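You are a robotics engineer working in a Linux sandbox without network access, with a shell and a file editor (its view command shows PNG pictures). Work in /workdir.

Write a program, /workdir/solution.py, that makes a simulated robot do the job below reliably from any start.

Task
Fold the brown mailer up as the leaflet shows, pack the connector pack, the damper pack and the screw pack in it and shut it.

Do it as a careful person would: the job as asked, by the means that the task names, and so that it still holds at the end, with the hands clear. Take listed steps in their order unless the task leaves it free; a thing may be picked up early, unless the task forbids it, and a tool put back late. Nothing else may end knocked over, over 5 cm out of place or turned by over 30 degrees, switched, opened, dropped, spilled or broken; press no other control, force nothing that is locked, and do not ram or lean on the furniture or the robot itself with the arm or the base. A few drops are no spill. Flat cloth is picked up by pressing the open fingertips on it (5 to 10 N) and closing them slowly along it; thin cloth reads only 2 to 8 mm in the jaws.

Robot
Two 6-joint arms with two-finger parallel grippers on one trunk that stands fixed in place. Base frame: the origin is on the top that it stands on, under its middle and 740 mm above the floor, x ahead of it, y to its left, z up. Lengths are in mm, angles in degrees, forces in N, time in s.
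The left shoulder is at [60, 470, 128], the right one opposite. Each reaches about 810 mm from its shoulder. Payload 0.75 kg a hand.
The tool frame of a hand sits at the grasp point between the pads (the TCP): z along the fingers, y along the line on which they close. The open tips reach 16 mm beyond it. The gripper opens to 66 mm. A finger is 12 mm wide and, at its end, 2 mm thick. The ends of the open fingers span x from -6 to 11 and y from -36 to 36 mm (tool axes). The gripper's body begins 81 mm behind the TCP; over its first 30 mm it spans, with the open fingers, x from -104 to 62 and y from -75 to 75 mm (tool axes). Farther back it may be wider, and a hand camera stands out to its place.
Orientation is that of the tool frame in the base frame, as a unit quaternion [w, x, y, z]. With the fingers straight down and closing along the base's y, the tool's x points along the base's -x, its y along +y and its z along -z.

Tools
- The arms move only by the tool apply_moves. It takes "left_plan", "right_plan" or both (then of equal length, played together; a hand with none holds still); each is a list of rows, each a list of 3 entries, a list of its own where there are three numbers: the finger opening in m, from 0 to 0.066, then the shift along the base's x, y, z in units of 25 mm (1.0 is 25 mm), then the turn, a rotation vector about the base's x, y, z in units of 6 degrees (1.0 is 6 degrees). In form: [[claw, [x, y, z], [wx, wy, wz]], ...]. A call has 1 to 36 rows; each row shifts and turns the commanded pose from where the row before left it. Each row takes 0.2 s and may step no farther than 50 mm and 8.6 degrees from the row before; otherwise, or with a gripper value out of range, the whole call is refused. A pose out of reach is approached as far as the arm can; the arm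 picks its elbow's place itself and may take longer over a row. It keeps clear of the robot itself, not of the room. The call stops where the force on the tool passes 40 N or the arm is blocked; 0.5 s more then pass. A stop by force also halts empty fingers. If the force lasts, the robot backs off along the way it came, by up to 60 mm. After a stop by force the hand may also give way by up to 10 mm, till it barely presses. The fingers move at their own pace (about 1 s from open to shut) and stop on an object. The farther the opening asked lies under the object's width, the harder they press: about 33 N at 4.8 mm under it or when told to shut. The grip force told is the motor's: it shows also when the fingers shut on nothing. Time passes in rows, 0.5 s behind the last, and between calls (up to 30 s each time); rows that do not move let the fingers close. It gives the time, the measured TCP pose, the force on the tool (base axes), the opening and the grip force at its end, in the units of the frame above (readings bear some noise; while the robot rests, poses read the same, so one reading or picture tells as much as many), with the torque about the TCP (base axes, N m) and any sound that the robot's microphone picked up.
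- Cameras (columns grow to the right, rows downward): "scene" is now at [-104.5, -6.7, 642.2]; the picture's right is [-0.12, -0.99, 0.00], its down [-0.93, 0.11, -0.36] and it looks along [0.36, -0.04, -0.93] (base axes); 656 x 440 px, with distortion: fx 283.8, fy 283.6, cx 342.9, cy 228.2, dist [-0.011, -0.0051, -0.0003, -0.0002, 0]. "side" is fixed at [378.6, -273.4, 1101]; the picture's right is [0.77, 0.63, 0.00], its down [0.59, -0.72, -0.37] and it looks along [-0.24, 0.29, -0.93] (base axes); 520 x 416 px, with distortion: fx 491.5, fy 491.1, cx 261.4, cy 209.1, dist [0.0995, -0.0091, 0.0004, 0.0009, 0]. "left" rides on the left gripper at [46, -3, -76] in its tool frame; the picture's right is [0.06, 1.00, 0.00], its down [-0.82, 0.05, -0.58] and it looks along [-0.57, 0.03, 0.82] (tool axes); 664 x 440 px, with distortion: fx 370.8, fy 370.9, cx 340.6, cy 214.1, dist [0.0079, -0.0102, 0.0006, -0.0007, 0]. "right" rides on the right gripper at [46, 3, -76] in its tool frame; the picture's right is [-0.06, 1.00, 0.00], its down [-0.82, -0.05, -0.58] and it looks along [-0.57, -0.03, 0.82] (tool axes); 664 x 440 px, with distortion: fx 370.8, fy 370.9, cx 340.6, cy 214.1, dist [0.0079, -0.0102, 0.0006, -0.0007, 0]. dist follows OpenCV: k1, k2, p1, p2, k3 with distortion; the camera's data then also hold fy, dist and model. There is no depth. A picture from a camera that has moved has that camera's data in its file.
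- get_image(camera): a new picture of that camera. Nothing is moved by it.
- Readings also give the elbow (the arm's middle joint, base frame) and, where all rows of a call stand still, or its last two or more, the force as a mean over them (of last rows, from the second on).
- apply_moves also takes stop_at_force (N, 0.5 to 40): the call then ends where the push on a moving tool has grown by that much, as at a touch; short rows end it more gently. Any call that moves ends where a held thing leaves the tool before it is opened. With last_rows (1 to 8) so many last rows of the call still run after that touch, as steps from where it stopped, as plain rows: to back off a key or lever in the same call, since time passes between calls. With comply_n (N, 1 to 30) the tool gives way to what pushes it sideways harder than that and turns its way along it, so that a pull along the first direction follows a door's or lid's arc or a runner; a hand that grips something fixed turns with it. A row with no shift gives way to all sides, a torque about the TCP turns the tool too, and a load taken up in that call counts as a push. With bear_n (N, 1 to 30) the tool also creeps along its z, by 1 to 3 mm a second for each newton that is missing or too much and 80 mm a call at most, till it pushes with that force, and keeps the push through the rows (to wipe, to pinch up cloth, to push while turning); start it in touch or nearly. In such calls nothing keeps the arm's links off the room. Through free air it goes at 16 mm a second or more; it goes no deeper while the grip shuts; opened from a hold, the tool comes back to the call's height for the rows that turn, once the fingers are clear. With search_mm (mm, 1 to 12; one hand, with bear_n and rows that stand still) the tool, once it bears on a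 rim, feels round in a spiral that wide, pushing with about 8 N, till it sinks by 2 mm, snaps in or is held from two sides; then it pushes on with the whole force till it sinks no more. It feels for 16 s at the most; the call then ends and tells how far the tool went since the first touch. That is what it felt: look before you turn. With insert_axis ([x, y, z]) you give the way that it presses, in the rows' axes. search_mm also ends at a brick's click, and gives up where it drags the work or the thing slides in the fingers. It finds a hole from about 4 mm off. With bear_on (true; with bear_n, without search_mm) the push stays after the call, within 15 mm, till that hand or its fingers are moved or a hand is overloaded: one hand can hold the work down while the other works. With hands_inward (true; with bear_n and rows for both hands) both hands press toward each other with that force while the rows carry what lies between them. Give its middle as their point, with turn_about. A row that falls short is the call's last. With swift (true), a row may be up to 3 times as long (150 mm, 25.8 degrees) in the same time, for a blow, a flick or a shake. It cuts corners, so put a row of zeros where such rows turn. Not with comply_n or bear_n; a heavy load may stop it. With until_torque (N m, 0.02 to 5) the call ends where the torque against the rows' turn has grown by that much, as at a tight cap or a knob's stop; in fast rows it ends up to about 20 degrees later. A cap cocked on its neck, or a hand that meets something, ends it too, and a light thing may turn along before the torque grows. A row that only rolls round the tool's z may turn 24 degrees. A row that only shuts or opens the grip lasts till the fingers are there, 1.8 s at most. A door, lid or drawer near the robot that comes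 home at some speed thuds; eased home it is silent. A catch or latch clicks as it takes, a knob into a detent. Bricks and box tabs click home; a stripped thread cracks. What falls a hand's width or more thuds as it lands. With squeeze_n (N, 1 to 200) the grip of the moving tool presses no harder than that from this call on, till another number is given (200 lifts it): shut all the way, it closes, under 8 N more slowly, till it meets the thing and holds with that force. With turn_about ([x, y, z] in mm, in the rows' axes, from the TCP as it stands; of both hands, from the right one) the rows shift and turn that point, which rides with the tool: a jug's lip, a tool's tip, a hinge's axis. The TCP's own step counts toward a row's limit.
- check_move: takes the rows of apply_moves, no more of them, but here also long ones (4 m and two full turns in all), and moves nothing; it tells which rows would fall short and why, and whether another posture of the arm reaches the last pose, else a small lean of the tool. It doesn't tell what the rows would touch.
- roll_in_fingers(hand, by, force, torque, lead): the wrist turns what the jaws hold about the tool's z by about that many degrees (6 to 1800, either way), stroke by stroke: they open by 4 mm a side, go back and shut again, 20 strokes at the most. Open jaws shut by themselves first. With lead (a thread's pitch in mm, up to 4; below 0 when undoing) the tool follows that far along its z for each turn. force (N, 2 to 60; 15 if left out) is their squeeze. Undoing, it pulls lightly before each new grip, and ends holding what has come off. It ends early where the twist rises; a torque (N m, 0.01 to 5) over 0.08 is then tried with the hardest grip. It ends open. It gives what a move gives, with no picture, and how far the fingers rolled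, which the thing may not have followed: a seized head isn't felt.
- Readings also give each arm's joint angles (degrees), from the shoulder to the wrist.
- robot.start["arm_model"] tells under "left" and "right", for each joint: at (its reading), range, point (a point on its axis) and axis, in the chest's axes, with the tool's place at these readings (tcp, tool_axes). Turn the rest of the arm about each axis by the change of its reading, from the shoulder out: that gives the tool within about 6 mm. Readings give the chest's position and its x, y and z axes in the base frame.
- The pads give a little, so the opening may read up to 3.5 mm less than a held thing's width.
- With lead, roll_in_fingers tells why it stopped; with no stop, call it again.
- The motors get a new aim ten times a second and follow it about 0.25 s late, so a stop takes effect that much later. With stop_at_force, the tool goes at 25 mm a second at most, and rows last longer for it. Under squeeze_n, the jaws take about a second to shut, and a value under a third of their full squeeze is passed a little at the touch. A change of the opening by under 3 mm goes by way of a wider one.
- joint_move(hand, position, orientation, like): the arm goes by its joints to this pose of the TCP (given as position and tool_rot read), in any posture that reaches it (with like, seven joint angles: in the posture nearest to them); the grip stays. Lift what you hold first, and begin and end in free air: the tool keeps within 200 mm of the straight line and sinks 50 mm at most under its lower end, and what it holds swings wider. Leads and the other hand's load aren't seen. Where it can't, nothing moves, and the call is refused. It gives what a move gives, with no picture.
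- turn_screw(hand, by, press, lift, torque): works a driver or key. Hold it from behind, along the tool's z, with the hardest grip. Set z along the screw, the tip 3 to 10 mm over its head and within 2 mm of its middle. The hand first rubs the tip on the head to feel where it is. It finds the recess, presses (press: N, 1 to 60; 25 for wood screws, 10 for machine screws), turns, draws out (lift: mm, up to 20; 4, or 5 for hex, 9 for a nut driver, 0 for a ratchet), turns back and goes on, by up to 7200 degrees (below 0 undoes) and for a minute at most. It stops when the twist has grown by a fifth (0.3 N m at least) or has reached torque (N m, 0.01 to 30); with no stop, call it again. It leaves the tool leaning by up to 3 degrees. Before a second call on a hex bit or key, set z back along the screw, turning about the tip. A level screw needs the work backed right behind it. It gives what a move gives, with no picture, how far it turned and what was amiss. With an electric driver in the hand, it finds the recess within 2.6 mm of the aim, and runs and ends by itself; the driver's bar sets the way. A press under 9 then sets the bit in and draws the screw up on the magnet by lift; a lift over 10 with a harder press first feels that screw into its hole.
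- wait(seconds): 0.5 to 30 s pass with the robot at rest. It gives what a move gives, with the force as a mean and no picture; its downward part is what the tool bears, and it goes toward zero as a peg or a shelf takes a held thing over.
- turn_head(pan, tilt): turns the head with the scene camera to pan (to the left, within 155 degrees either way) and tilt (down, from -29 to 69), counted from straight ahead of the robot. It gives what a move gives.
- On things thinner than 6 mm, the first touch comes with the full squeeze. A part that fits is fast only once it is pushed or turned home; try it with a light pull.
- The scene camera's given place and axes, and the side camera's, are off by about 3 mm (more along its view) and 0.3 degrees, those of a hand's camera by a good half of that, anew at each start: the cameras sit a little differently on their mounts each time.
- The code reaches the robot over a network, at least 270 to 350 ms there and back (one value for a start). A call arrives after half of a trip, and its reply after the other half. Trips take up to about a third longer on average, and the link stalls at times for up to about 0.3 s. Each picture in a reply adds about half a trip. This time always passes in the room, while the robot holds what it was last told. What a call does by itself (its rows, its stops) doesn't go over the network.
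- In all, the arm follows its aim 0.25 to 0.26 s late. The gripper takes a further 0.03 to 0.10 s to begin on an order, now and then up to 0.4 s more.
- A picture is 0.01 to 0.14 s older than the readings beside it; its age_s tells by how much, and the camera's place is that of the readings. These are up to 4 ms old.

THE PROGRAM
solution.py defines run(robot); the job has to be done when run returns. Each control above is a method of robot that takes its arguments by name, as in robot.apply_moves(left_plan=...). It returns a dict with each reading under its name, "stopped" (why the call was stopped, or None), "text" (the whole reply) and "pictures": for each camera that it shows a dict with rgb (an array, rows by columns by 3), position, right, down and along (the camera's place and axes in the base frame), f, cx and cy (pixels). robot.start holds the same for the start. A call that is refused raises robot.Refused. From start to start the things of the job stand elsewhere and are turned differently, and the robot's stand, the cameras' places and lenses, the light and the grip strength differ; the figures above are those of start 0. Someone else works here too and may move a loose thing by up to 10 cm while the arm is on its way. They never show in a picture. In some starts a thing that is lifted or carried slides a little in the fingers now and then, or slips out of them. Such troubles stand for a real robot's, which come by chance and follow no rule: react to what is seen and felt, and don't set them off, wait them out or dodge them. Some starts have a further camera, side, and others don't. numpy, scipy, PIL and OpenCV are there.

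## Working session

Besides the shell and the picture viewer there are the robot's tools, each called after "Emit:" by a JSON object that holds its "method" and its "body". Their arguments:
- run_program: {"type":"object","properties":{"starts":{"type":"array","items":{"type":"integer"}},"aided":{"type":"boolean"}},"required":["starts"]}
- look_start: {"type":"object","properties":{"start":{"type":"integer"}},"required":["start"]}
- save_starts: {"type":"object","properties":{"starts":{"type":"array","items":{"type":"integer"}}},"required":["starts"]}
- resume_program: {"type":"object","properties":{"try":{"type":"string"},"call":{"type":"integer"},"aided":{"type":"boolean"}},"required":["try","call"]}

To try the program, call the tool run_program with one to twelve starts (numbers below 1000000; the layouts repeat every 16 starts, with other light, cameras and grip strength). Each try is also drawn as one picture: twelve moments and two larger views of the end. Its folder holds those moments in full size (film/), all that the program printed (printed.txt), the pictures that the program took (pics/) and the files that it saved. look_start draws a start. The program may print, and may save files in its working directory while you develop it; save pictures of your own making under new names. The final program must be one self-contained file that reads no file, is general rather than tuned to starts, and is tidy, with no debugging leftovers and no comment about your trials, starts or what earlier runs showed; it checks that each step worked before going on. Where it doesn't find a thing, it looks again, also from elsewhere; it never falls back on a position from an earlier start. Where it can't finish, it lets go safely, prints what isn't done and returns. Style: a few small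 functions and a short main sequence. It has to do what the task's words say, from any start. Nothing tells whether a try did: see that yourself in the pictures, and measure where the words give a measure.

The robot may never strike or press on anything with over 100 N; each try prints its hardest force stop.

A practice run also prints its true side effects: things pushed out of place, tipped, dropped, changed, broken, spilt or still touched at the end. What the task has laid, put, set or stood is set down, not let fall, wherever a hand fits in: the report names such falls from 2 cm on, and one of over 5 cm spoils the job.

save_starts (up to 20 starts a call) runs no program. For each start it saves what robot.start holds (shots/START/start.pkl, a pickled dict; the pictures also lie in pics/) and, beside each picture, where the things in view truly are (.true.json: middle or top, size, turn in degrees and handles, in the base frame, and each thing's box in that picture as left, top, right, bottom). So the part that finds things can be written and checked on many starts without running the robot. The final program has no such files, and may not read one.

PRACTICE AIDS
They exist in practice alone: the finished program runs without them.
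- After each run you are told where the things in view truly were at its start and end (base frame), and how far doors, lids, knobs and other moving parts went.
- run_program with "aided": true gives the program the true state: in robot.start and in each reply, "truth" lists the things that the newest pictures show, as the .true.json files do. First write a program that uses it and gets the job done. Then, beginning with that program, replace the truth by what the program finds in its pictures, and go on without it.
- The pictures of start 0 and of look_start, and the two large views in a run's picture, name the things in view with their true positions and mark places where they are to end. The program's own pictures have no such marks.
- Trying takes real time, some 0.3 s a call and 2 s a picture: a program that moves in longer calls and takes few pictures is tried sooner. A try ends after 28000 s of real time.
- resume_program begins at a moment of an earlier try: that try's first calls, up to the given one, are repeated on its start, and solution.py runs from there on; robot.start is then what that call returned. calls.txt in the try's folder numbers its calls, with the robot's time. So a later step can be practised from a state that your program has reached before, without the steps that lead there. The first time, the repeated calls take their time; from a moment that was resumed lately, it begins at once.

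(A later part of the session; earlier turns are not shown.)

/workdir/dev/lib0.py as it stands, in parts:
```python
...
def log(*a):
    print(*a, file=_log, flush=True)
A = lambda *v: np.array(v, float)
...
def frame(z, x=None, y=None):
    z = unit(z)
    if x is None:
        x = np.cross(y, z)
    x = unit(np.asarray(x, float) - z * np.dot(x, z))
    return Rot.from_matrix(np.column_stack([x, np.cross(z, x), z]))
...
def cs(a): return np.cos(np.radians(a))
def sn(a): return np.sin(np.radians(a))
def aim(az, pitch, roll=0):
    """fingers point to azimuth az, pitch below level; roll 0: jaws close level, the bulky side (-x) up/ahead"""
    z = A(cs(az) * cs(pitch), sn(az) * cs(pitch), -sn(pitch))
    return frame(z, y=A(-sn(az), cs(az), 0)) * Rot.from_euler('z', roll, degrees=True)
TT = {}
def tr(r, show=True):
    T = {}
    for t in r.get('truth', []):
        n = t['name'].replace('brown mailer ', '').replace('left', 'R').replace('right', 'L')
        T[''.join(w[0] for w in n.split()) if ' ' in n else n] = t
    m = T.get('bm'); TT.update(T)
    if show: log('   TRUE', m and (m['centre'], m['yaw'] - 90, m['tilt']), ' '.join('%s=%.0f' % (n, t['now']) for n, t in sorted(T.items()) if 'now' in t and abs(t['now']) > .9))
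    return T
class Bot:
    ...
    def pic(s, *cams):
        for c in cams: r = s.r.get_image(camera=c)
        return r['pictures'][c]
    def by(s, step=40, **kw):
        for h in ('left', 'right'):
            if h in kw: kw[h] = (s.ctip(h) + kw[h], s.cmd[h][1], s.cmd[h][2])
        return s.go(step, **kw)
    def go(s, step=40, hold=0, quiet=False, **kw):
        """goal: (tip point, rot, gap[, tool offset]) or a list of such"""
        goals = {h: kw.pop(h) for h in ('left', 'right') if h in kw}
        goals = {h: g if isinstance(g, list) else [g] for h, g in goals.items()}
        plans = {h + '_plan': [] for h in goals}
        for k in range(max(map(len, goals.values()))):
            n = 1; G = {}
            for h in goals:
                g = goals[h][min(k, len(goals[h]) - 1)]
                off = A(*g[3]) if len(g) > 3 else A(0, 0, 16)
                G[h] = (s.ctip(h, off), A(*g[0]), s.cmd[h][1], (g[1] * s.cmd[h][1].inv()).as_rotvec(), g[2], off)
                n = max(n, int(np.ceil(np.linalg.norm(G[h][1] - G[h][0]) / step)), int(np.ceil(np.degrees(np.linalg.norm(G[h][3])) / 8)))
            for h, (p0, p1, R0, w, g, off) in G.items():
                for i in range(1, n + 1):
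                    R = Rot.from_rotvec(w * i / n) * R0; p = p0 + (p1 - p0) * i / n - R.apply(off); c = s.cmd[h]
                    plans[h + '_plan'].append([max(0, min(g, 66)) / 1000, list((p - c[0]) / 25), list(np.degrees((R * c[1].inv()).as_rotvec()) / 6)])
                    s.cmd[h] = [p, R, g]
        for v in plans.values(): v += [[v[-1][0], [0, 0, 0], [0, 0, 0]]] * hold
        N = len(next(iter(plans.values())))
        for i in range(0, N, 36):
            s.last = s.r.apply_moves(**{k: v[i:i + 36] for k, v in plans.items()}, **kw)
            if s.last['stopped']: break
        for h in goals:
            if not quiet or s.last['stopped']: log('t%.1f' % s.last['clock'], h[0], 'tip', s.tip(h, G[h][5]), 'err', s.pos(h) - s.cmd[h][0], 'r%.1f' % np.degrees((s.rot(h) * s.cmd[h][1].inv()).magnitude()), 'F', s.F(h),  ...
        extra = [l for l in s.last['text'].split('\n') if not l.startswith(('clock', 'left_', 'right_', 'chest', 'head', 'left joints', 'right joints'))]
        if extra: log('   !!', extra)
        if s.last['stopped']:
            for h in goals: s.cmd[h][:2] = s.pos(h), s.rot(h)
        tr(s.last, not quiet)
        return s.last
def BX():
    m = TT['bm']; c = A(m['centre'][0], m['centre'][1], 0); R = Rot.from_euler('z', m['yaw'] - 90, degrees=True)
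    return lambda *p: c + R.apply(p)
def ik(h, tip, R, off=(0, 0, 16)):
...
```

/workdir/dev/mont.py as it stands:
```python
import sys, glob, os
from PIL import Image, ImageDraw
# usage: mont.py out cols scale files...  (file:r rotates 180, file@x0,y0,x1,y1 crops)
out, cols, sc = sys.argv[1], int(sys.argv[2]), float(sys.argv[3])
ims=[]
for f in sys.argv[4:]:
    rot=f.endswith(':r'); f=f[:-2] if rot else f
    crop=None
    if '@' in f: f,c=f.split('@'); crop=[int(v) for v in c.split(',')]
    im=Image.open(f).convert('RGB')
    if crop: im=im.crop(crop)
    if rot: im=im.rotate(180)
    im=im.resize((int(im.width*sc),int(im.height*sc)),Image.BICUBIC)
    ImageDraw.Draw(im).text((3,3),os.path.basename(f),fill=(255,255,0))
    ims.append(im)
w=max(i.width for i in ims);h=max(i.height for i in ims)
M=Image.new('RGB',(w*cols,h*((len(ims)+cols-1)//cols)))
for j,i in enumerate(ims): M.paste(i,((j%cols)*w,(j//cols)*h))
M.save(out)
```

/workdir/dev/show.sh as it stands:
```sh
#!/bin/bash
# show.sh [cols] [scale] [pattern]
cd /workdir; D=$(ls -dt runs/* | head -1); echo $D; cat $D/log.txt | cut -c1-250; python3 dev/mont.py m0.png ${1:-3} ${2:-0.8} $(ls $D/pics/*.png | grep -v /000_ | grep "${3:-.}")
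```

```bash
cd /workdir; dev/show.sh 3 1 'side'
```

```text
runs/011_start6
   TRUE ([249.0, -31.0, 2.0], -12.0, 0) Lbe=1 Lfe=1 Llw=1 fw=32
t123.0 l tip [235.6 -43.2   7.1] err [ 4.3 -0.4 14.8] r1.9 F [-4.2 10.3 22.4] g 0.0
t123.0 r tip [361.2 -86.6  11.3] err [ 1.5 -1.1 -8.8] r1.6 F [ 3.3  1.6 -1.2] g 0.0
   TRUE ([252.0, -38.0, 2.0], -12.0, 0) Lbe=1 Lfe=1 fw=32
32.1 [252.0, -38.0, 2.0] 78.0 0 r [116.9 -24.8  11.3] [ 3.3  1.6 -1.2] [ 1.5 -1.1 -8.8] l [-15.   -8.5   7.1] [-4.2 10.3 22.4]
37.6 [252.0, -38.0, 2.0] 78.0 0 r [109.9 -26.1  18. ] [ 4.5  2.5 -1.4] [  4.5  -3.  -10.8] l [-14.9  -8.6   7.1] [-3.   9.9 21.2]
48.0 [252.0, -38.0, 2.0] 78.0 0 r [102.4 -26.2  26.4] [ 6.3  3.2 -2.2] [  7.9  -4.  -10.2] l [-14.8  -8.8   7.1] [-4.1  9.9 21.3]
58.8 [252.0, -38.0, 2.0] 78.0 0 r [ 93.1 -26.5  34. ] [ 7.   3.3 -1.2] [10.1 -4.8 -9. ] l [-14.8  -8.9   7.1] [-2.5 10.  21.9]
69.3 [252.0, -38.0, 2.0] 78.0 0 r [ 83.2 -26.7  39.1] [ 6.6  2.  -1.5] [12.2 -5.5 -8.9] l [-14.7  -9.    7.1] [-3.6  9.8 20.7]
81.1 [252.0, -38.0, 2.0] 78.0 0 r [ 70.6 -27.1  42.5] [ 6.7  1.9 -1.5] [11.9 -5.8 -8.9] l [-14.9  -9.    6.9] [-3.4  9.7 21.8]
90.4 [252.0, -39.0, 2.0] 78.0 0 r [ 60.7 -26.4  44. ] [ 8.   2.6 -0.6] [14.9 -6.8 -8.9] l [-15.1  -8.3   6.9] [-3.   9.3 21.8]
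103.6 [252.0, -39.0, 2.0] 78.0 0 r [ 49.9 -25.8  45. ] [ 7.5  1.3 -1. ] [17.1 -6.7 -7.1] l [-15.2  -8.4   6.9] [-4.4 11.3 22.9]
t132.8 r tip [354.6 -71.3  27.6] err [-1.1 -1.5 -0. ] r1.0 F [-1.9 -2.   0.9] g 0.0
   TRUE ([252.0, -39.0, 2.0], -12.0, 0) Lbe=1 Lfe=1 fw=51
77.8 [252.0, -39.0, 2.0] 78.0 0 r [ 73.6 -11.   39.4] [ 5.3  4.3 -1.8] [  5.1  -3.4 -11.9] l [-15.   -8.6   6.9] [-2.3  8.5 21.6]
86.9 [252.0, -39.0, 2.0] 78.0 0 r [ 64.  -11.8  42.9] [ 5.5  3.  -2.7] [  7.8  -4.8 -11.7] l [-14.8  -8.6   7. ] [-3.2  9.7 21.9]
95.5 [252.0, -39.0, 2.0] 78.0 0 r [ 56.5 -12.7  45.6] [6.1 2.3 0. ] [12.7 -7.  -9.5] l [-14.8  -8.7   7. ] [-3.8  9.6 22.5]
103.7 [252.0, -39.0, 2.0] 78.0 0 r [ 49.6 -12.5  45. ] [ 7.9  0.6 -0.8] [18.3 -8.1 -7.4] l [-14.8  -8.7   7. ] [-4.1 10.5 23.5]
103.9 [252.0, -39.0, 2.0] 78.0 0 r [ 49.2 -12.6  45.1] [10.8  1.6  1.3] [ 29.4 -11.   -2.6] l [-14.8  -8.8   7. ] [-4.5 10.  23.4]
134.1 [252.0, -39.0, 2.0] 78.0 0 r [ 25.1 -12.   36.9] [ 7.2  1.  -0.6] [18.2 -7.6 -6.1] l [-14.8  -8.9   7. ] [-3.  10.6 21.9]
t142.1 r tip [350.  -69.8  35.6] err [-0.1 -0.8 -0.7] r0.9 F [-2.5 -1.9 -0.3] g 0.0
   TRUE ([252.0, -39.0, 2.0], -12.0, 0) Lbe=1 fw=69
102.1 [252.0, -39.0, 2.0] 78.0 0 r [ 52.2 -11.7  41.1] [5.7 1.9 0. ] [ 9.9 -4.8 -7.9] l [-14.7  -9.    7. ] [-2.8  9.6 22. ]
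110.3 [252.0, -39.0, 2.0] 78.0 0 r [ 45.9 -12.   39.6] [4.8 2.5 0.5] [16.  -6.5 -7.2] l [-14.7  -9.1   7. ] [-2.6  8.7 21.8]
127.8 [252.0, -39.0, 2.0] 78.0 0 r [ 32.9 -11.5  35. ] [ 6.9  2.4 -1.2] [15.4 -5.9 -7.8] l [-14.7  -9.1   7. ] [-4.8  9.2 23. ]
134.8 [252.0, -40.0, 2.0] 78.0 0 r [ 28.6 -10.6  32.1] [7.9 1.3 2.3] [21.  -7.4 -2.5] l [-14.9  -8.2   7.1] [-2.8  8.5 22.6]
138.3 [252.0, -40.0, 2.0] 78.0 0 r [ 27.  -10.7  30.5] [ 7.3 -4.8 10.7] [27.7 -9.1  5.5] l [-14.9  -8.2   7. ] [-4.2  9.  23. ]
143.0 [252.0, -40.0, 2.0] 78.0 0 r [ 25.  -10.6  28.3] [  5.9 -10.3  17.9] [ 33.4 -10.5  13.4] l [-14.9  -8.2   7. ] [-3.3  9.6 23. ]
148.0 [252.0, -40.0, 2.0] 78.0 0 r [23.7 -9.2 25.3] [  4.2 -16.3  27.4] [ 39.3 -10.6  21.1] l [-14.9  -8.2   7. ] [-2.8 10.9 22.6]
t152.5 r tip [346.7 -68.8  39.6] err [-0.5 -0.1 -0.2] r1.0 F [-3.6 -2.   0.9] g 0.0
   TRUE ([252.0, -40.0, 2.0], -12.0, 0) Lbe=1 Lfe=-17 Rfe=-17 fw=107
119.5 [252.0, -40.0, 2.0] 78.0 0 r [39.6 -9.2 36.4] [ 5.1  3.2 -0.4] [ 8.6 -2.6 -7.2] l [-14.9  -8.4   7.1] [-3.7  8.2 21.2]
131.2 [252.0, -40.0, 2.0] 78.0 0 r [32.3 -9.4 31.8] [ 6.1  3.1 -1. ] [12.7 -3.9 -6.1] l [-14.8  -8.4   7.1] [-3.5  9.1 22.3]
141.5 [252.0, -40.0, 2.0] 78.0 0 r [27.4 -9.7 27.8] [7.7 0.6 2. ] [17.7 -5.4 -2. ] l [-14.8  -8.4   7.1] [-4.  10.1 22. ]
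144.6 [252.0, -40.0, 2.0] 78.0 0 r [26.2 -9.6 26.4] [ 6.4 -4.1 10.4] [24.4 -7.   6.4] l [-14.8  -8.4   7.1] [-2.9  9.  22.8]
148.4 [252.0, -40.0, 2.0] 78.0 0 r [24.9 -9.5 24.2] [ 5.2 -9.1 19.6] [30.6 -8.5 14.6] l [-14.8  -8.4   7. ] [-2.3  9.  22.2]
t161.2 r tip [347.3 -70.3  39. ] err [ 0.2 -1.4 -0.9] r0.9 F [-1.9 -2.1  0.2] g 0.0
   TRUE ([252.0, -40.0, 2.0], -12.0, 0) Lbe=1 Lfe=-17 Rfe=-17 fw=107
   TRUE ([252.0, -40.0, 2.0], -12.0, 0) Lbe=1 Lfe=-17 Rfe=-17 fw=107
```

```bash
cd /workdir; grep -n "14[0-3]\.. s" runs/011_start6/calls.txt; python3 - <<'EOF'
s=open('/workdir/dev/lib0.py').read()
s=s.replace("        extra = [l","        REC.append(({h: (s.cmd[h][0], s.cmd[h][1].as_quat(), s.cmd[h][2]) for h in s.cmd}, {k: v for k, v in s.last.items() if k != 'pictures'})); pickle.dump(REC, open('rec.pkl', 'wb'))\n        extra = [l").replace("TT = {}","TT = {}; REC = []")
open('/workdir/dev/lib0.py','w').write(s)
EOF
cat > dev/e4.py <<'EOF'
def run(robot):
    b = Bot(robot)
    tr(b.last)
    b.by(left=A(0,0,50), right=A(15,0,10), quiet=True)
    b.by(left=A(0,200,40), right=A(10,0,70), quiet=True)
    W = BX(); a = TT['bm']['yaw'] - 90
    def P(t, g, r=20):
        z = W(-cs(t),0,-sn(t)) - W(0,0,0)
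        return (W(59 + r*cs(t), -40, 1.5 + r*sn(t) + 3), frame(z, x=W(0,1,0)-W(0,0,0)), g)
    for t in (69, 100, 140): log(ik('right', *P(t, 0)[:2]))
    b.go(right=[P(69, 50, 100), P(69, 50)], hold=1)
    b.go(right=P(69, 0), hold=3)
    b.pic('side')
    for t, hold in ((135, 0), (135, 30), (145, 0)):
        b.go(15, right=[P(u, 0) for u in np.linspace(69, t, 4)], hold=1)
        if hold: tr(robot.wait(seconds=hold)); b.pic('side')
        b.go(15, right=[P(u, 0) for u in np.linspace(t, 72, 4)])
        b.go(right=P(72, 30), hold=2)
        b.go(right=P(72, 0), hold=1, quiet=True)
    b.go(15, right=P(85, 0))
    R = aim(-90, 50)
    W = BX()
    E = lambda t, r=38: W(62 - r*sn(t) + 8*cs(t), 95 + r*cs(t) + 8*sn(t), 38)
    b.go(left=[(E(-30) + A(0,0,60), R, 0), (E(-30), R, 0)])
    t0 = -30
    for t in (100, 140, 170, 195):
        b.go(15, left=[(E(u), R, 0) for u in np.linspace(t0, t, 8)], hold=1)
        if t == 170: b.pic('side')
        t0 = t * .3
        b.go(15, left=[(E(u), R, 0) for u in np.linspace(t, t0, 6)], hold=1)
EOF
cat dev/lib0.py dev/e4.py > solution.py
```

```text
71:71 142.1 s apply_moves
72:72 143.7 s apply_moves
```

Emit:
{"method": "resume_program", "body": {"try": "011_start6", "call": 71, "aided": true}}

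```text
start 6: the program ran to its end; ended at 240 s after 30 calls; force stops 0; side effects: none; picture: runs/012_start6/film.png
truly, at the start (base frame, mm): brown mailer middle [165.0, -93.0, 2.0], turned 75.0 degrees; connector pack middle [130.0, 284.0, 28.0], turned 84.0 degrees; brown mailer inside top [161.0, -92.0, 3.0], turned 75.0 degrees; damper pack middle [209.0, 277.0, 23.0], turned 89.0 degrees; screw pack middle [52.0, 291.0, 22.0], turned 79.0 degrees; parts board middle [127.0, 284.0, 6.0], turned 85.0 degrees; brown mailer left front ear middle [219.0, -234.0, 2.0], turned to -0.0 degrees (shut 90.0, open 0.0); brown mailer left inner wall middle [112.0, -285.0, 2.0], turned to 0.0 degrees (shut 90.0, open 0.0); brown mailer left wall top middle [121.0, -252.0, 2.0], turned to 0.0 degrees (shut 90.0, open 0.0); brown mailer left outer wall middle [130.0, -219.0, 2.0], turned to -0.0 degrees (shut 90.0, open 0.0); brown mailer right inner wall middle [218.0, 99.0, 2.0], turned to 0.0 degrees (shut 90.0, open 0.0); brown mailer front wall middle [252.0, -117.0, 2.0], turned to 0.0 degrees (shut 90.0, open 0.0); brown mailer right wall top middle [209.0, 66.0, 2.0], turned to 0.0 degrees (shut 90.0, open 0.0)
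truly, at the end (base frame, mm): brown mailer middle [191.0, -100.0, 2.0], turned 76.0 degrees; connector pack middle [130.0, 284.0, 28.0], turned 84.0 degrees; brown mailer inside top [187.0, -99.0, 3.0], turned 76.0 degrees; damper pack middle [209.0, 277.0, 23.0], turned 89.0 degrees; screw pack middle [52.0, 291.0, 22.0], turned 79.0 degrees; brown mailer right inner wall middle [239.0, 93.0, 2.0], turned to 0.0 degrees (shut 90.0, open 0.0); brown mailer right wall top middle [231.0, 60.0, 2.0], turned to 0.0 degrees (shut 90.0, open 0.0); brown mailer right front ear middle [290.0, 0.0, 29.0], turned to -1.5 degrees (shut 90.0, open 0.0); brown mailer right outer wall middle [222.0, 26.0, 2.0], turned to -0.0 degrees (shut 90.0, open 0.0); brown mailer front wall middle [260.0, -118.0, 30.0], turned to 65.4 degrees (shut 90.0, open 0.0); brown mailer right back ear middle [134.0, 39.0, 2.0], turned to 1.1 degrees (shut 90.0, open 0.0); brown mailer left front ear middle [230.0, -235.0, 29.0], turned to -0.2 degrees (shut 90.0, open 0.0); parts board middle [127.0, 284.0, 6.0], turned 85.0 degrees; brown mailer left outer wall middle [159.0, -226.0, 2.0], turned to 0.0 degrees (shut 90.0, open 0.0); brown mailer back wall middle [103.0, -78.0, 2.0], turned to -0.0 degrees (shut 90.0, open 0.0); brown mailer right lid wing middle [43.0, 51.0, 2.0], turned to 1.2 degrees (shut 90.0, open 0.0)
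truly, parts that move: brown mailer left front ear turns from 90 (shut) to 0 (open) degrees: -0 at the start, -0.2 to 0.1 on the way, -0.2 at the end; brown mailer left inner wall turns from 90 (shut) to 0 (open) degrees: 0 at the start, -0.1 to 0 on the way, -0.1 at the end; brown mailer left wall top turns from 90 (shut) to 0 (open) degrees: 0 at the start, 0 to 0.6 on the way, 0.3 at the end; brown mailer left outer wall turns from 90 (shut) to 0 (open) degrees: -0 at the start, -0 to -0 on the way, 0 at the end; brown mailer right inner wall turns from 90 (shut) to 0 (open) degrees: 0 at the start, 0 to 0 on the way, 0 at the end; brown mailer front wall turns from 90 (shut) to 0 (open) degrees: 0 at the start, 0 to 134.1 on the way, 65.4 at the end; brown mailer right wall top turns from 90 (shut) to 0 (open) degrees: 0 at the start, 0 to 0.1 on the way, 0 at the end; brown mailer right outer wall turns from 90 (shut) to 0 (open) degrees: 0.4 at the start, 0 to 0.6 on the way, -0 at the end
```

```bash
cd /workdir; dev/show.sh 3 1.2 'side'
```

```text
runs/012_start6
   TRUE ([252.0, -39.0, 2.0], -12.0, 0) Lbe=1 fw=69
[ 48.7  33.2  80.8  18.7  77.3 144.8 497.7]
[ 63.1  23.9  94.2 -11.2  59.8 170.6 454. ]
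[  81.5   30.5  101.4  -56.3   66.8 -143.9  427.7]
t148.7 r tip [349.5 -83.3 104.3] err [45.6  2.  79.7] r42.1 F [-3.3 -2.1 -0.3] g 50.4
   !! ['right hand out of reach, approached as far as the arm can: row 12 (row 12: joint 6 at its end (1 is at the shoulder); short by 2.0 mm and 4.0 degrees)']
   TRUE ([250.0, -34.0, 2.0], -12.0, 0) Lbe=1 Llw=1 fw=68
t151.0 r tip [349.5 -83.6 104.5] err [45.6  1.8 79.9] r42.0 F [-3.9 -2.6 -0.8] g 0.0
   TRUE ([250.0, -34.0, 2.0], -12.0, 0) Lbe=1 Llw=1 fw=68
t154.7 r tip [328.9 -79.5  88.5] err [45.6  1.7 71.8] r40.6 F [ 2.1  3.9 -0.6] g 0.0
   TRUE ([250.0, -34.0, 2.0], -12.0, 0) Lbe=1 Llw=1 fw=68
t157.6 r tip [349.1 -84.8 104.6] err [46.1  0.3 79.9] r41.9 F [-3.  -2.7 -0.5] g 0.0
   TRUE ([250.0, -34.0, 2.0], -12.0, 0) Lbe=1 Llw=1 fw=68
t160.0 r tip [348.7 -84.6 104.9] err [45.7  0.5 80.2] r41.8 F [-0.2 -0.9 -0.5] g 30.0
   TRUE ([250.0, -34.0, 2.0], -12.0, 0) Lbe=1 Llw=1 fw=68
t164.8 r tip [328.8 -78.5  90.1] err [45.5  2.6 73.4] r40.9 F [ 1.9  3.3 -1.1] g 0.0
   TRUE ([250.0, -34.0, 2.0], -12.0, 0) Lbe=1 Llw=1 fw=68
   TRUE ([250.0, -34.0, 2.0], -12.0, 0) Lbe=1 Llw=1 fw=68
t199.0 r tip [349.3 -84.8 104.3] err [46.3  0.4 79.6] r41.9 F [-3.4 -2.8 -0.7] g 0.0
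   TRUE ([250.0, -34.0, 2.0], -12.0, 0) Lbe=1 Llw=1 fw=68
t201.7 r tip [348.8 -84.1 104.9] err [45.8  1.  80.2] r42.0 F [0.9 0.5 0.1] g 30.0
   TRUE ([250.0, -34.0, 2.0], -12.0, 0) Lbe=1 Llw=1 fw=68
t207.1 r tip [327.5 -77.2  98.1] err [46.   3.2 84.5] r41.6 F [ 0.5 -0.3  1. ] g 0.0
   TRUE ([250.0, -34.0, 2.0], -12.0, 0) Lbe=1 Llw=1 fw=68
t210.6 r tip [349.2 -84.8 104.5] err [46.2  0.3 79.8] r41.9 F [-3.  -2.5 -1. ] g 0.0
   TRUE ([250.0, -34.0, 2.0], -12.0, 0) Lbe=1 Llw=1 fw=68
t212.8 r tip [348.8 -84.3 104.8] err [45.9  0.8 80.1] r42.0 F [ 0.3 -0.1  0.4] g 30.0
   TRUE ([250.0, -34.0, 2.0], -12.0, 0) Lbe=1 Llw=1 fw=68
t215.7 r tip [343.9 -80.9  96.4] err [45.8  3.3 71.3] r41.8 F [3.6 4.  0.5] g 0.0
   TRUE ([250.0, -34.0, 2.0], -12.0, 0) Lbe=1 Llw=1 fw=68
t217.8 l tip [360.4  76.3  17.7] err [ -1.3   6.9 -19.9] r2.4 F [ 0.5 -0.6  1.1] g 0.0
   TRUE ([244.0, -38.0, 2.0], -12.0, 0) Lbe=1 fw=65
t220.5 l tip [287.7  66.8  10.1] err [ -4.7  10.8 -27.4] r3.3 F [-0.5  0.9 -1.8] g 0.0
   TRUE ([202.0, -72.0, 2.0], -9.0, 0) Lbe=1 Lfe=2 Llw=1 fw=66
t222.7 l tip [320.4  94.8  11.9] err [ -5.7   9.6 -25.7] r2.9 F [-1.7  1.4  0.5] g 0.0
   TRUE ([202.0, -72.0, 2.0], -9.0, 0) Lbe=1 Lfe=1 fw=66
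t225.4 l tip [291.6  40.1  12.9] err [ -3.7  10.6 -24.7] r2.9 F [-1.3  2.5  1.2] g 0.0
   TRUE ([192.0, -91.0, 2.0], -12.0, 0) Lbe=1 Llw=1 fw=66
t227.7 l tip [312.1  92.7   6.9] err [ -5.8   9.1 -30.6] r3.6 F [-1.   0.  -2.3] g 0.0
   TRUE ([192.0, -91.0, 2.0], -12.0, 0) Lbe=1 fw=66
t230.3 l tip [304.2  24.1  13.5] err [ -4.3   9.7 -24.1] r2.8 F [-1.9  2.6  1.7] g 0.0
   TRUE ([192.0, -100.0, 2.0], -15.0, 0) Lbe=1 Lfe=-2 Llw=1 fw=65
t234.1 l tip [308.4  88.5   7.5] err [ -4.    7.2 -30. ] r3.4 F [ 0.6 -1.7 -1.8] g 0.0
   TRUE ([191.0, -99.0, 2.0], -14.0, 0) Lbe=1 Lfe=-1 Llw=1 fw=65
t236.9 l tip [318.8  17.1  12.1] err [ -5.4   8.8 -25.5] r2.8 F [-2.5  2.6  0.6] g 0.0
   TRUE ([191.0, -101.0, 2.0], -15.0, 0) Lbe=1 Lfe=-2 Llw=1 fw=65
t240.1 l tip [305.1  85.6   6.4] err [ -2.9   6.9 -31.1] r3.3 F [ 2.6 -2.4 -1.7] g 0.0
   TRUE ([191.0, -100.0, 2.0], -14.0, 0) Lbe=1 Lfe=-2 Llw=1 fw=65
```

View /workdir/m0.png

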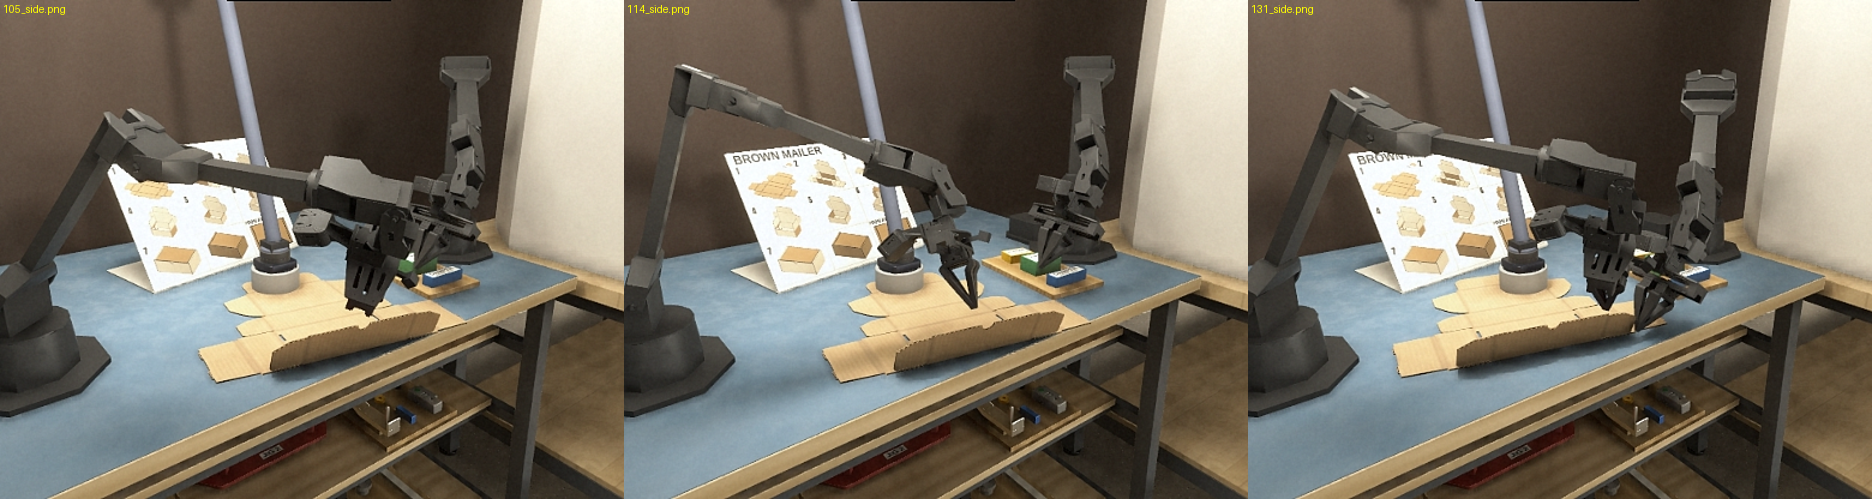

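```bash
cd /workdir; ls; ls dev runs; cat dev/lib0.py; cat dev/show.sh; cat dev/cv0.py
```

```text
dev
m0.png
m1.png
pics
runs
shots
solution.py
start0
dev:
blank_med.npy
cv0.py
e1.py
e2.py
e3.py
e4.py
e5.py
lib0.py
log.txt
mont.py
show.sh
t1.py
t2.py

runs:
002_start6
003_start6
004_start6
005_start6
006_start9
007_start6
008_start6
009_start6
010_start6
011_start6
012_start6
import numpy as np, json, pickle, cv2
from scipy.spatial.transform import Rotation as Rot
np.set_printoptions(precision=1, suppress=True, linewidth=200)
_log = open('log.txt', 'w')
def log(*a):
    print(*a, file=_log, flush=True)
A = lambda *v: np.array(v, float)
def unit(v):
    v = np.asarray(v, float)
    return v / np.linalg.norm(v)
def frame(z, x=None, y=None):
    z = unit(z)
    if x is None:
        x = np.cross(y, z)
    x = unit(np.asarray(x, float) - z * np.dot(x, z))
    return Rot.from_matrix(np.column_stack([x, np.cross(z, x), z]))
def quat(q):
    return Rot.from_quat([q[1], q[2], q[3], q[0]])
def cs(a): return np.cos(np.radians(a))
def sn(a): return np.sin(np.radians(a))
def aim(az, pitch, roll=0):
    """fingers point to azimuth az, pitch below level; roll 0: jaws close level, the bulky side (-x) up/ahead"""
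    z = A(cs(az) * cs(pitch), sn(az) * cs(pitch), -sn(pitch))
    return frame(z, y=A(-sn(az), cs(az), 0)) * Rot.from_euler('z', roll, degrees=True)
TT = {}; REC = []
def tr(r, show=True):
    T = {}
    for t in r.get('truth', []):
        n = t['name'].replace('brown mailer ', '').replace('left', 'R').replace('right', 'L')
        T[''.join(w[0] for w in n.split()) if ' ' in n else n] = t
    m = T.get('bm'); TT.update(T)
    if show: log('   TRUE', m and (m['centre'], m['yaw'] - 90, m['tilt']), ' '.join('%s=%.0f' % (n, t['now']) for n, t in sorted(T.items()) if 'now' in t and abs(t['now']) > .9))
    return T
class Bot:
    def __init__(s, robot):
        s.r = robot
        s.last = robot.start
        if 'left_position' not in s.last: s.last = robot.wait(seconds=0.5)
        s.cmd = {h: [s.pos(h), s.rot(h), s.last[h + '_finger_gap']] for h in ('left', 'right')}
    def pos(s, h): return np.array(s.last[h + '_position'], float)
    def rot(s, h): return quat(s.last[h + '_tool_rot'])
    def tip(s, h, off=(0, 0, 16)): return s.pos(h) + s.rot(h).apply(off)
    def ctip(s, h, off=(0, 0, 16)): return s.cmd[h][0] + s.cmd[h][1].apply(off)
    def F(s, h): return np.array(s.last[h + '_wrist_force'], float)
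    def pic(s, *cams):
        for c in cams: r = s.r.get_image(camera=c)
        return r['pictures'][c]
    def by(s, step=40, **kw):
        for h in ('left', 'right'):
            if h in kw: kw[h] = (s.ctip(h) + kw[h], s.cmd[h][1], s.cmd[h][2])
        return s.go(step, **kw)
    def go(s, step=40, hold=0, quiet=False, **kw):
        """goal: (tip point, rot, gap[, tool offset]) or a list of such"""
        goals = {h: kw.pop(h) for h in ('left', 'right') if h in kw}
        goals = {h: g if isinstance(g, list) else [g] for h, g in goals.items()}
        plans = {h + '_plan': [] for h in goals}
        for k in range(max(map(len, goals.values()))):
            n = 1; G = {}
            for h in goals:
                g = goals[h][min(k, len(goals[h]) - 1)]
                off = A(*g[3]) if len(g) > 3 else A(0, 0, 16)
                G[h] = (s.ctip(h, off), A(*g[0]), s.cmd[h][1], (g[1] * s.cmd[h][1].inv()).as_rotvec(), g[2], off)
                n = max(n, int(np.ceil(np.linalg.norm(G[h][1] - G[h][0]) / step)), int(np.ceil(np.degrees(np.linalg.norm(G[h][3])) / 8)))
            for h, (p0, p1, R0, w, g, off) in G.items():
                for i in range(1, n + 1):
                    R = Rot.from_rotvec(w * i / n) * R0; p = p0 + (p1 - p0) * i / n - R.apply(off); c = s.cmd[h]
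                    plans[h + '_plan'].append([max(0, min(g, 66)) / 1000, list((p - c[0]) / 25), list(np.degrees((R * c[1].inv()).as_rotvec()) / 6)])
                    s.cmd[h] = [p, R, g]
        for v in plans.values(): v += [[v[-1][0], [0, 0, 0], [0, 0, 0]]] * hold
        N = len(next(iter(plans.values())))
        for i in range(0, N, 36):
            s.last = s.r.apply_moves(**{k: v[i:i + 36] for k, v in plans.items()}, **kw)
            if s.last['stopped']: break
        for h in goals:
            if not quiet or s.last['stopped']: log('t%.1f' % s.last['clock'], h[0], 'tip', s.tip(h, G[h][5]), 'err', s.pos(h) - s.cmd[h][0], 'r%.1f' % np.degrees((s.rot(h) * s.cmd[h][1].inv()).magnitude()), 'F', s.F(h), 'g', s.last[h + '_finger_gap'])
        REC.append(({h: (s.cmd[h][0], s.cmd[h][1].as_quat(), s.cmd[h][2]) for h in s.cmd}, {k: v for k, v in s.last.items() if k != 'pictures'})); pickle.dump(REC, open('rec.pkl', 'wb'))
        extra = [l for l in s.last['text'].split('\n') if not l.startswith(('clock', 'left_', 'right_', 'chest', 'head', 'left joints', 'right joints'))]
        if extra: log('   !!', extra)
        if s.last['stopped']:
            for h in goals: s.cmd[h][:2] = s.pos(h), s.rot(h)
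        tr(s.last, not quiet)
        return s.last
def BX():
    m = TT['bm']; c = A(m['centre'][0], m['centre'][1], 0); R = Rot.from_euler('z', m['yaw'] - 90, degrees=True)
    return lambda *p: c + R.apply(p)
def ik(h, tip, R, off=(0, 0, 16)):
    s = 1 if h == 'right' else -1
    w = A(*tip) - R.apply(off) - R.apply([0, 0, 199.7]) - A(60, -470 * s, 128)
    az = np.degrees(np.arctan2(w[1], w[0])); r = np.hypot(w[0], w[1]); d = np.linalg.norm(w)
    if d > 605: return None
    up = np.degrees(np.arctan2(r, w[2]) - np.arccos((305.9**2 + d * d - 300**2) / (2 * 305.9 * d)))
    el = 180 - np.degrees(np.arccos((305.9**2 + 300**2 - d * d) / (2 * 305.9 * 300)))
    F = Rot.from_euler('ZY', [az, up + el], degrees=True)
    a, b_, c = (F.inv() * R).as_euler('ZYZ', degrees=True)
    return A(az * s, up - 11.23, el + 11.23, a * s, b_, c * s, d)
#!/bin/bash
# show.sh [cols] [scale] [pattern]
cd /workdir; D=$(ls -dt runs/* | head -1); echo $D; cat $D/log.txt | cut -c1-250; python3 dev/mont.py m0.png ${1:-3} ${2:-0.8} $(ls $D/pics/*.png | grep -v /000_ | grep "${3:-.}")
import numpy as np, cv2, json, pickle, glob
np.set_printoptions(precision=1, suppress=True, linewidth=200)
def load(path):
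    d=json.load(open(path[:-4]+'.json')); d={k:(np.array(v,float) if isinstance(v,list) else v) for k,v in d.items()}
    d['rgb']=cv2.imread(path)[:,:,::-1].copy(); return d
def proj(c,P):
    P=np.asarray(P,float); d=P-c['position']
    z=d@c['along']; x=d@c['right']/z; y=d@c['down']/z
    k1,k2,p1,p2,k3=c['dist']; r=x*x+y*y; f=1+k1*r+k2*r*r+k3*r**3
    return np.stack([c['f']*(x*f+2*p1*x*y+p2*(r+2*x*x))+c['cx'], c['fy']*(y*f+p1*(r+2*y*y)+2*p2*x*y)+c['cy']],-1)
def rays(c,uv):
    K=np.array([[c['f'],0,c['cx']],[0,c['fy'],c['cy']],[0,0,1]])
    n=cv2.undistortPoints(np.asarray(uv,float).reshape(-1,1,2),K,np.array(c['dist'],float)).reshape(-1,2)
    return n[:,:1]*c['right']+n[:,1:]*c['down']+c['along']
def onz(c,uv,z):
    d=rays(c,uv); return c['position']+d*((z-c['position'][2])/d[:,2:])
def truth(i):
    seen={}
    for f in glob.glob('/workdir/shots/%d/pics/*.true.json'%i):
        for t in json.load(open(f))['things']: seen[t['name'].replace('brown mailer ','')]=t
    return seen
def start(i): return pickle.load(open('/workdir/shots/%d/start.pkl'%i,'rb'))
```

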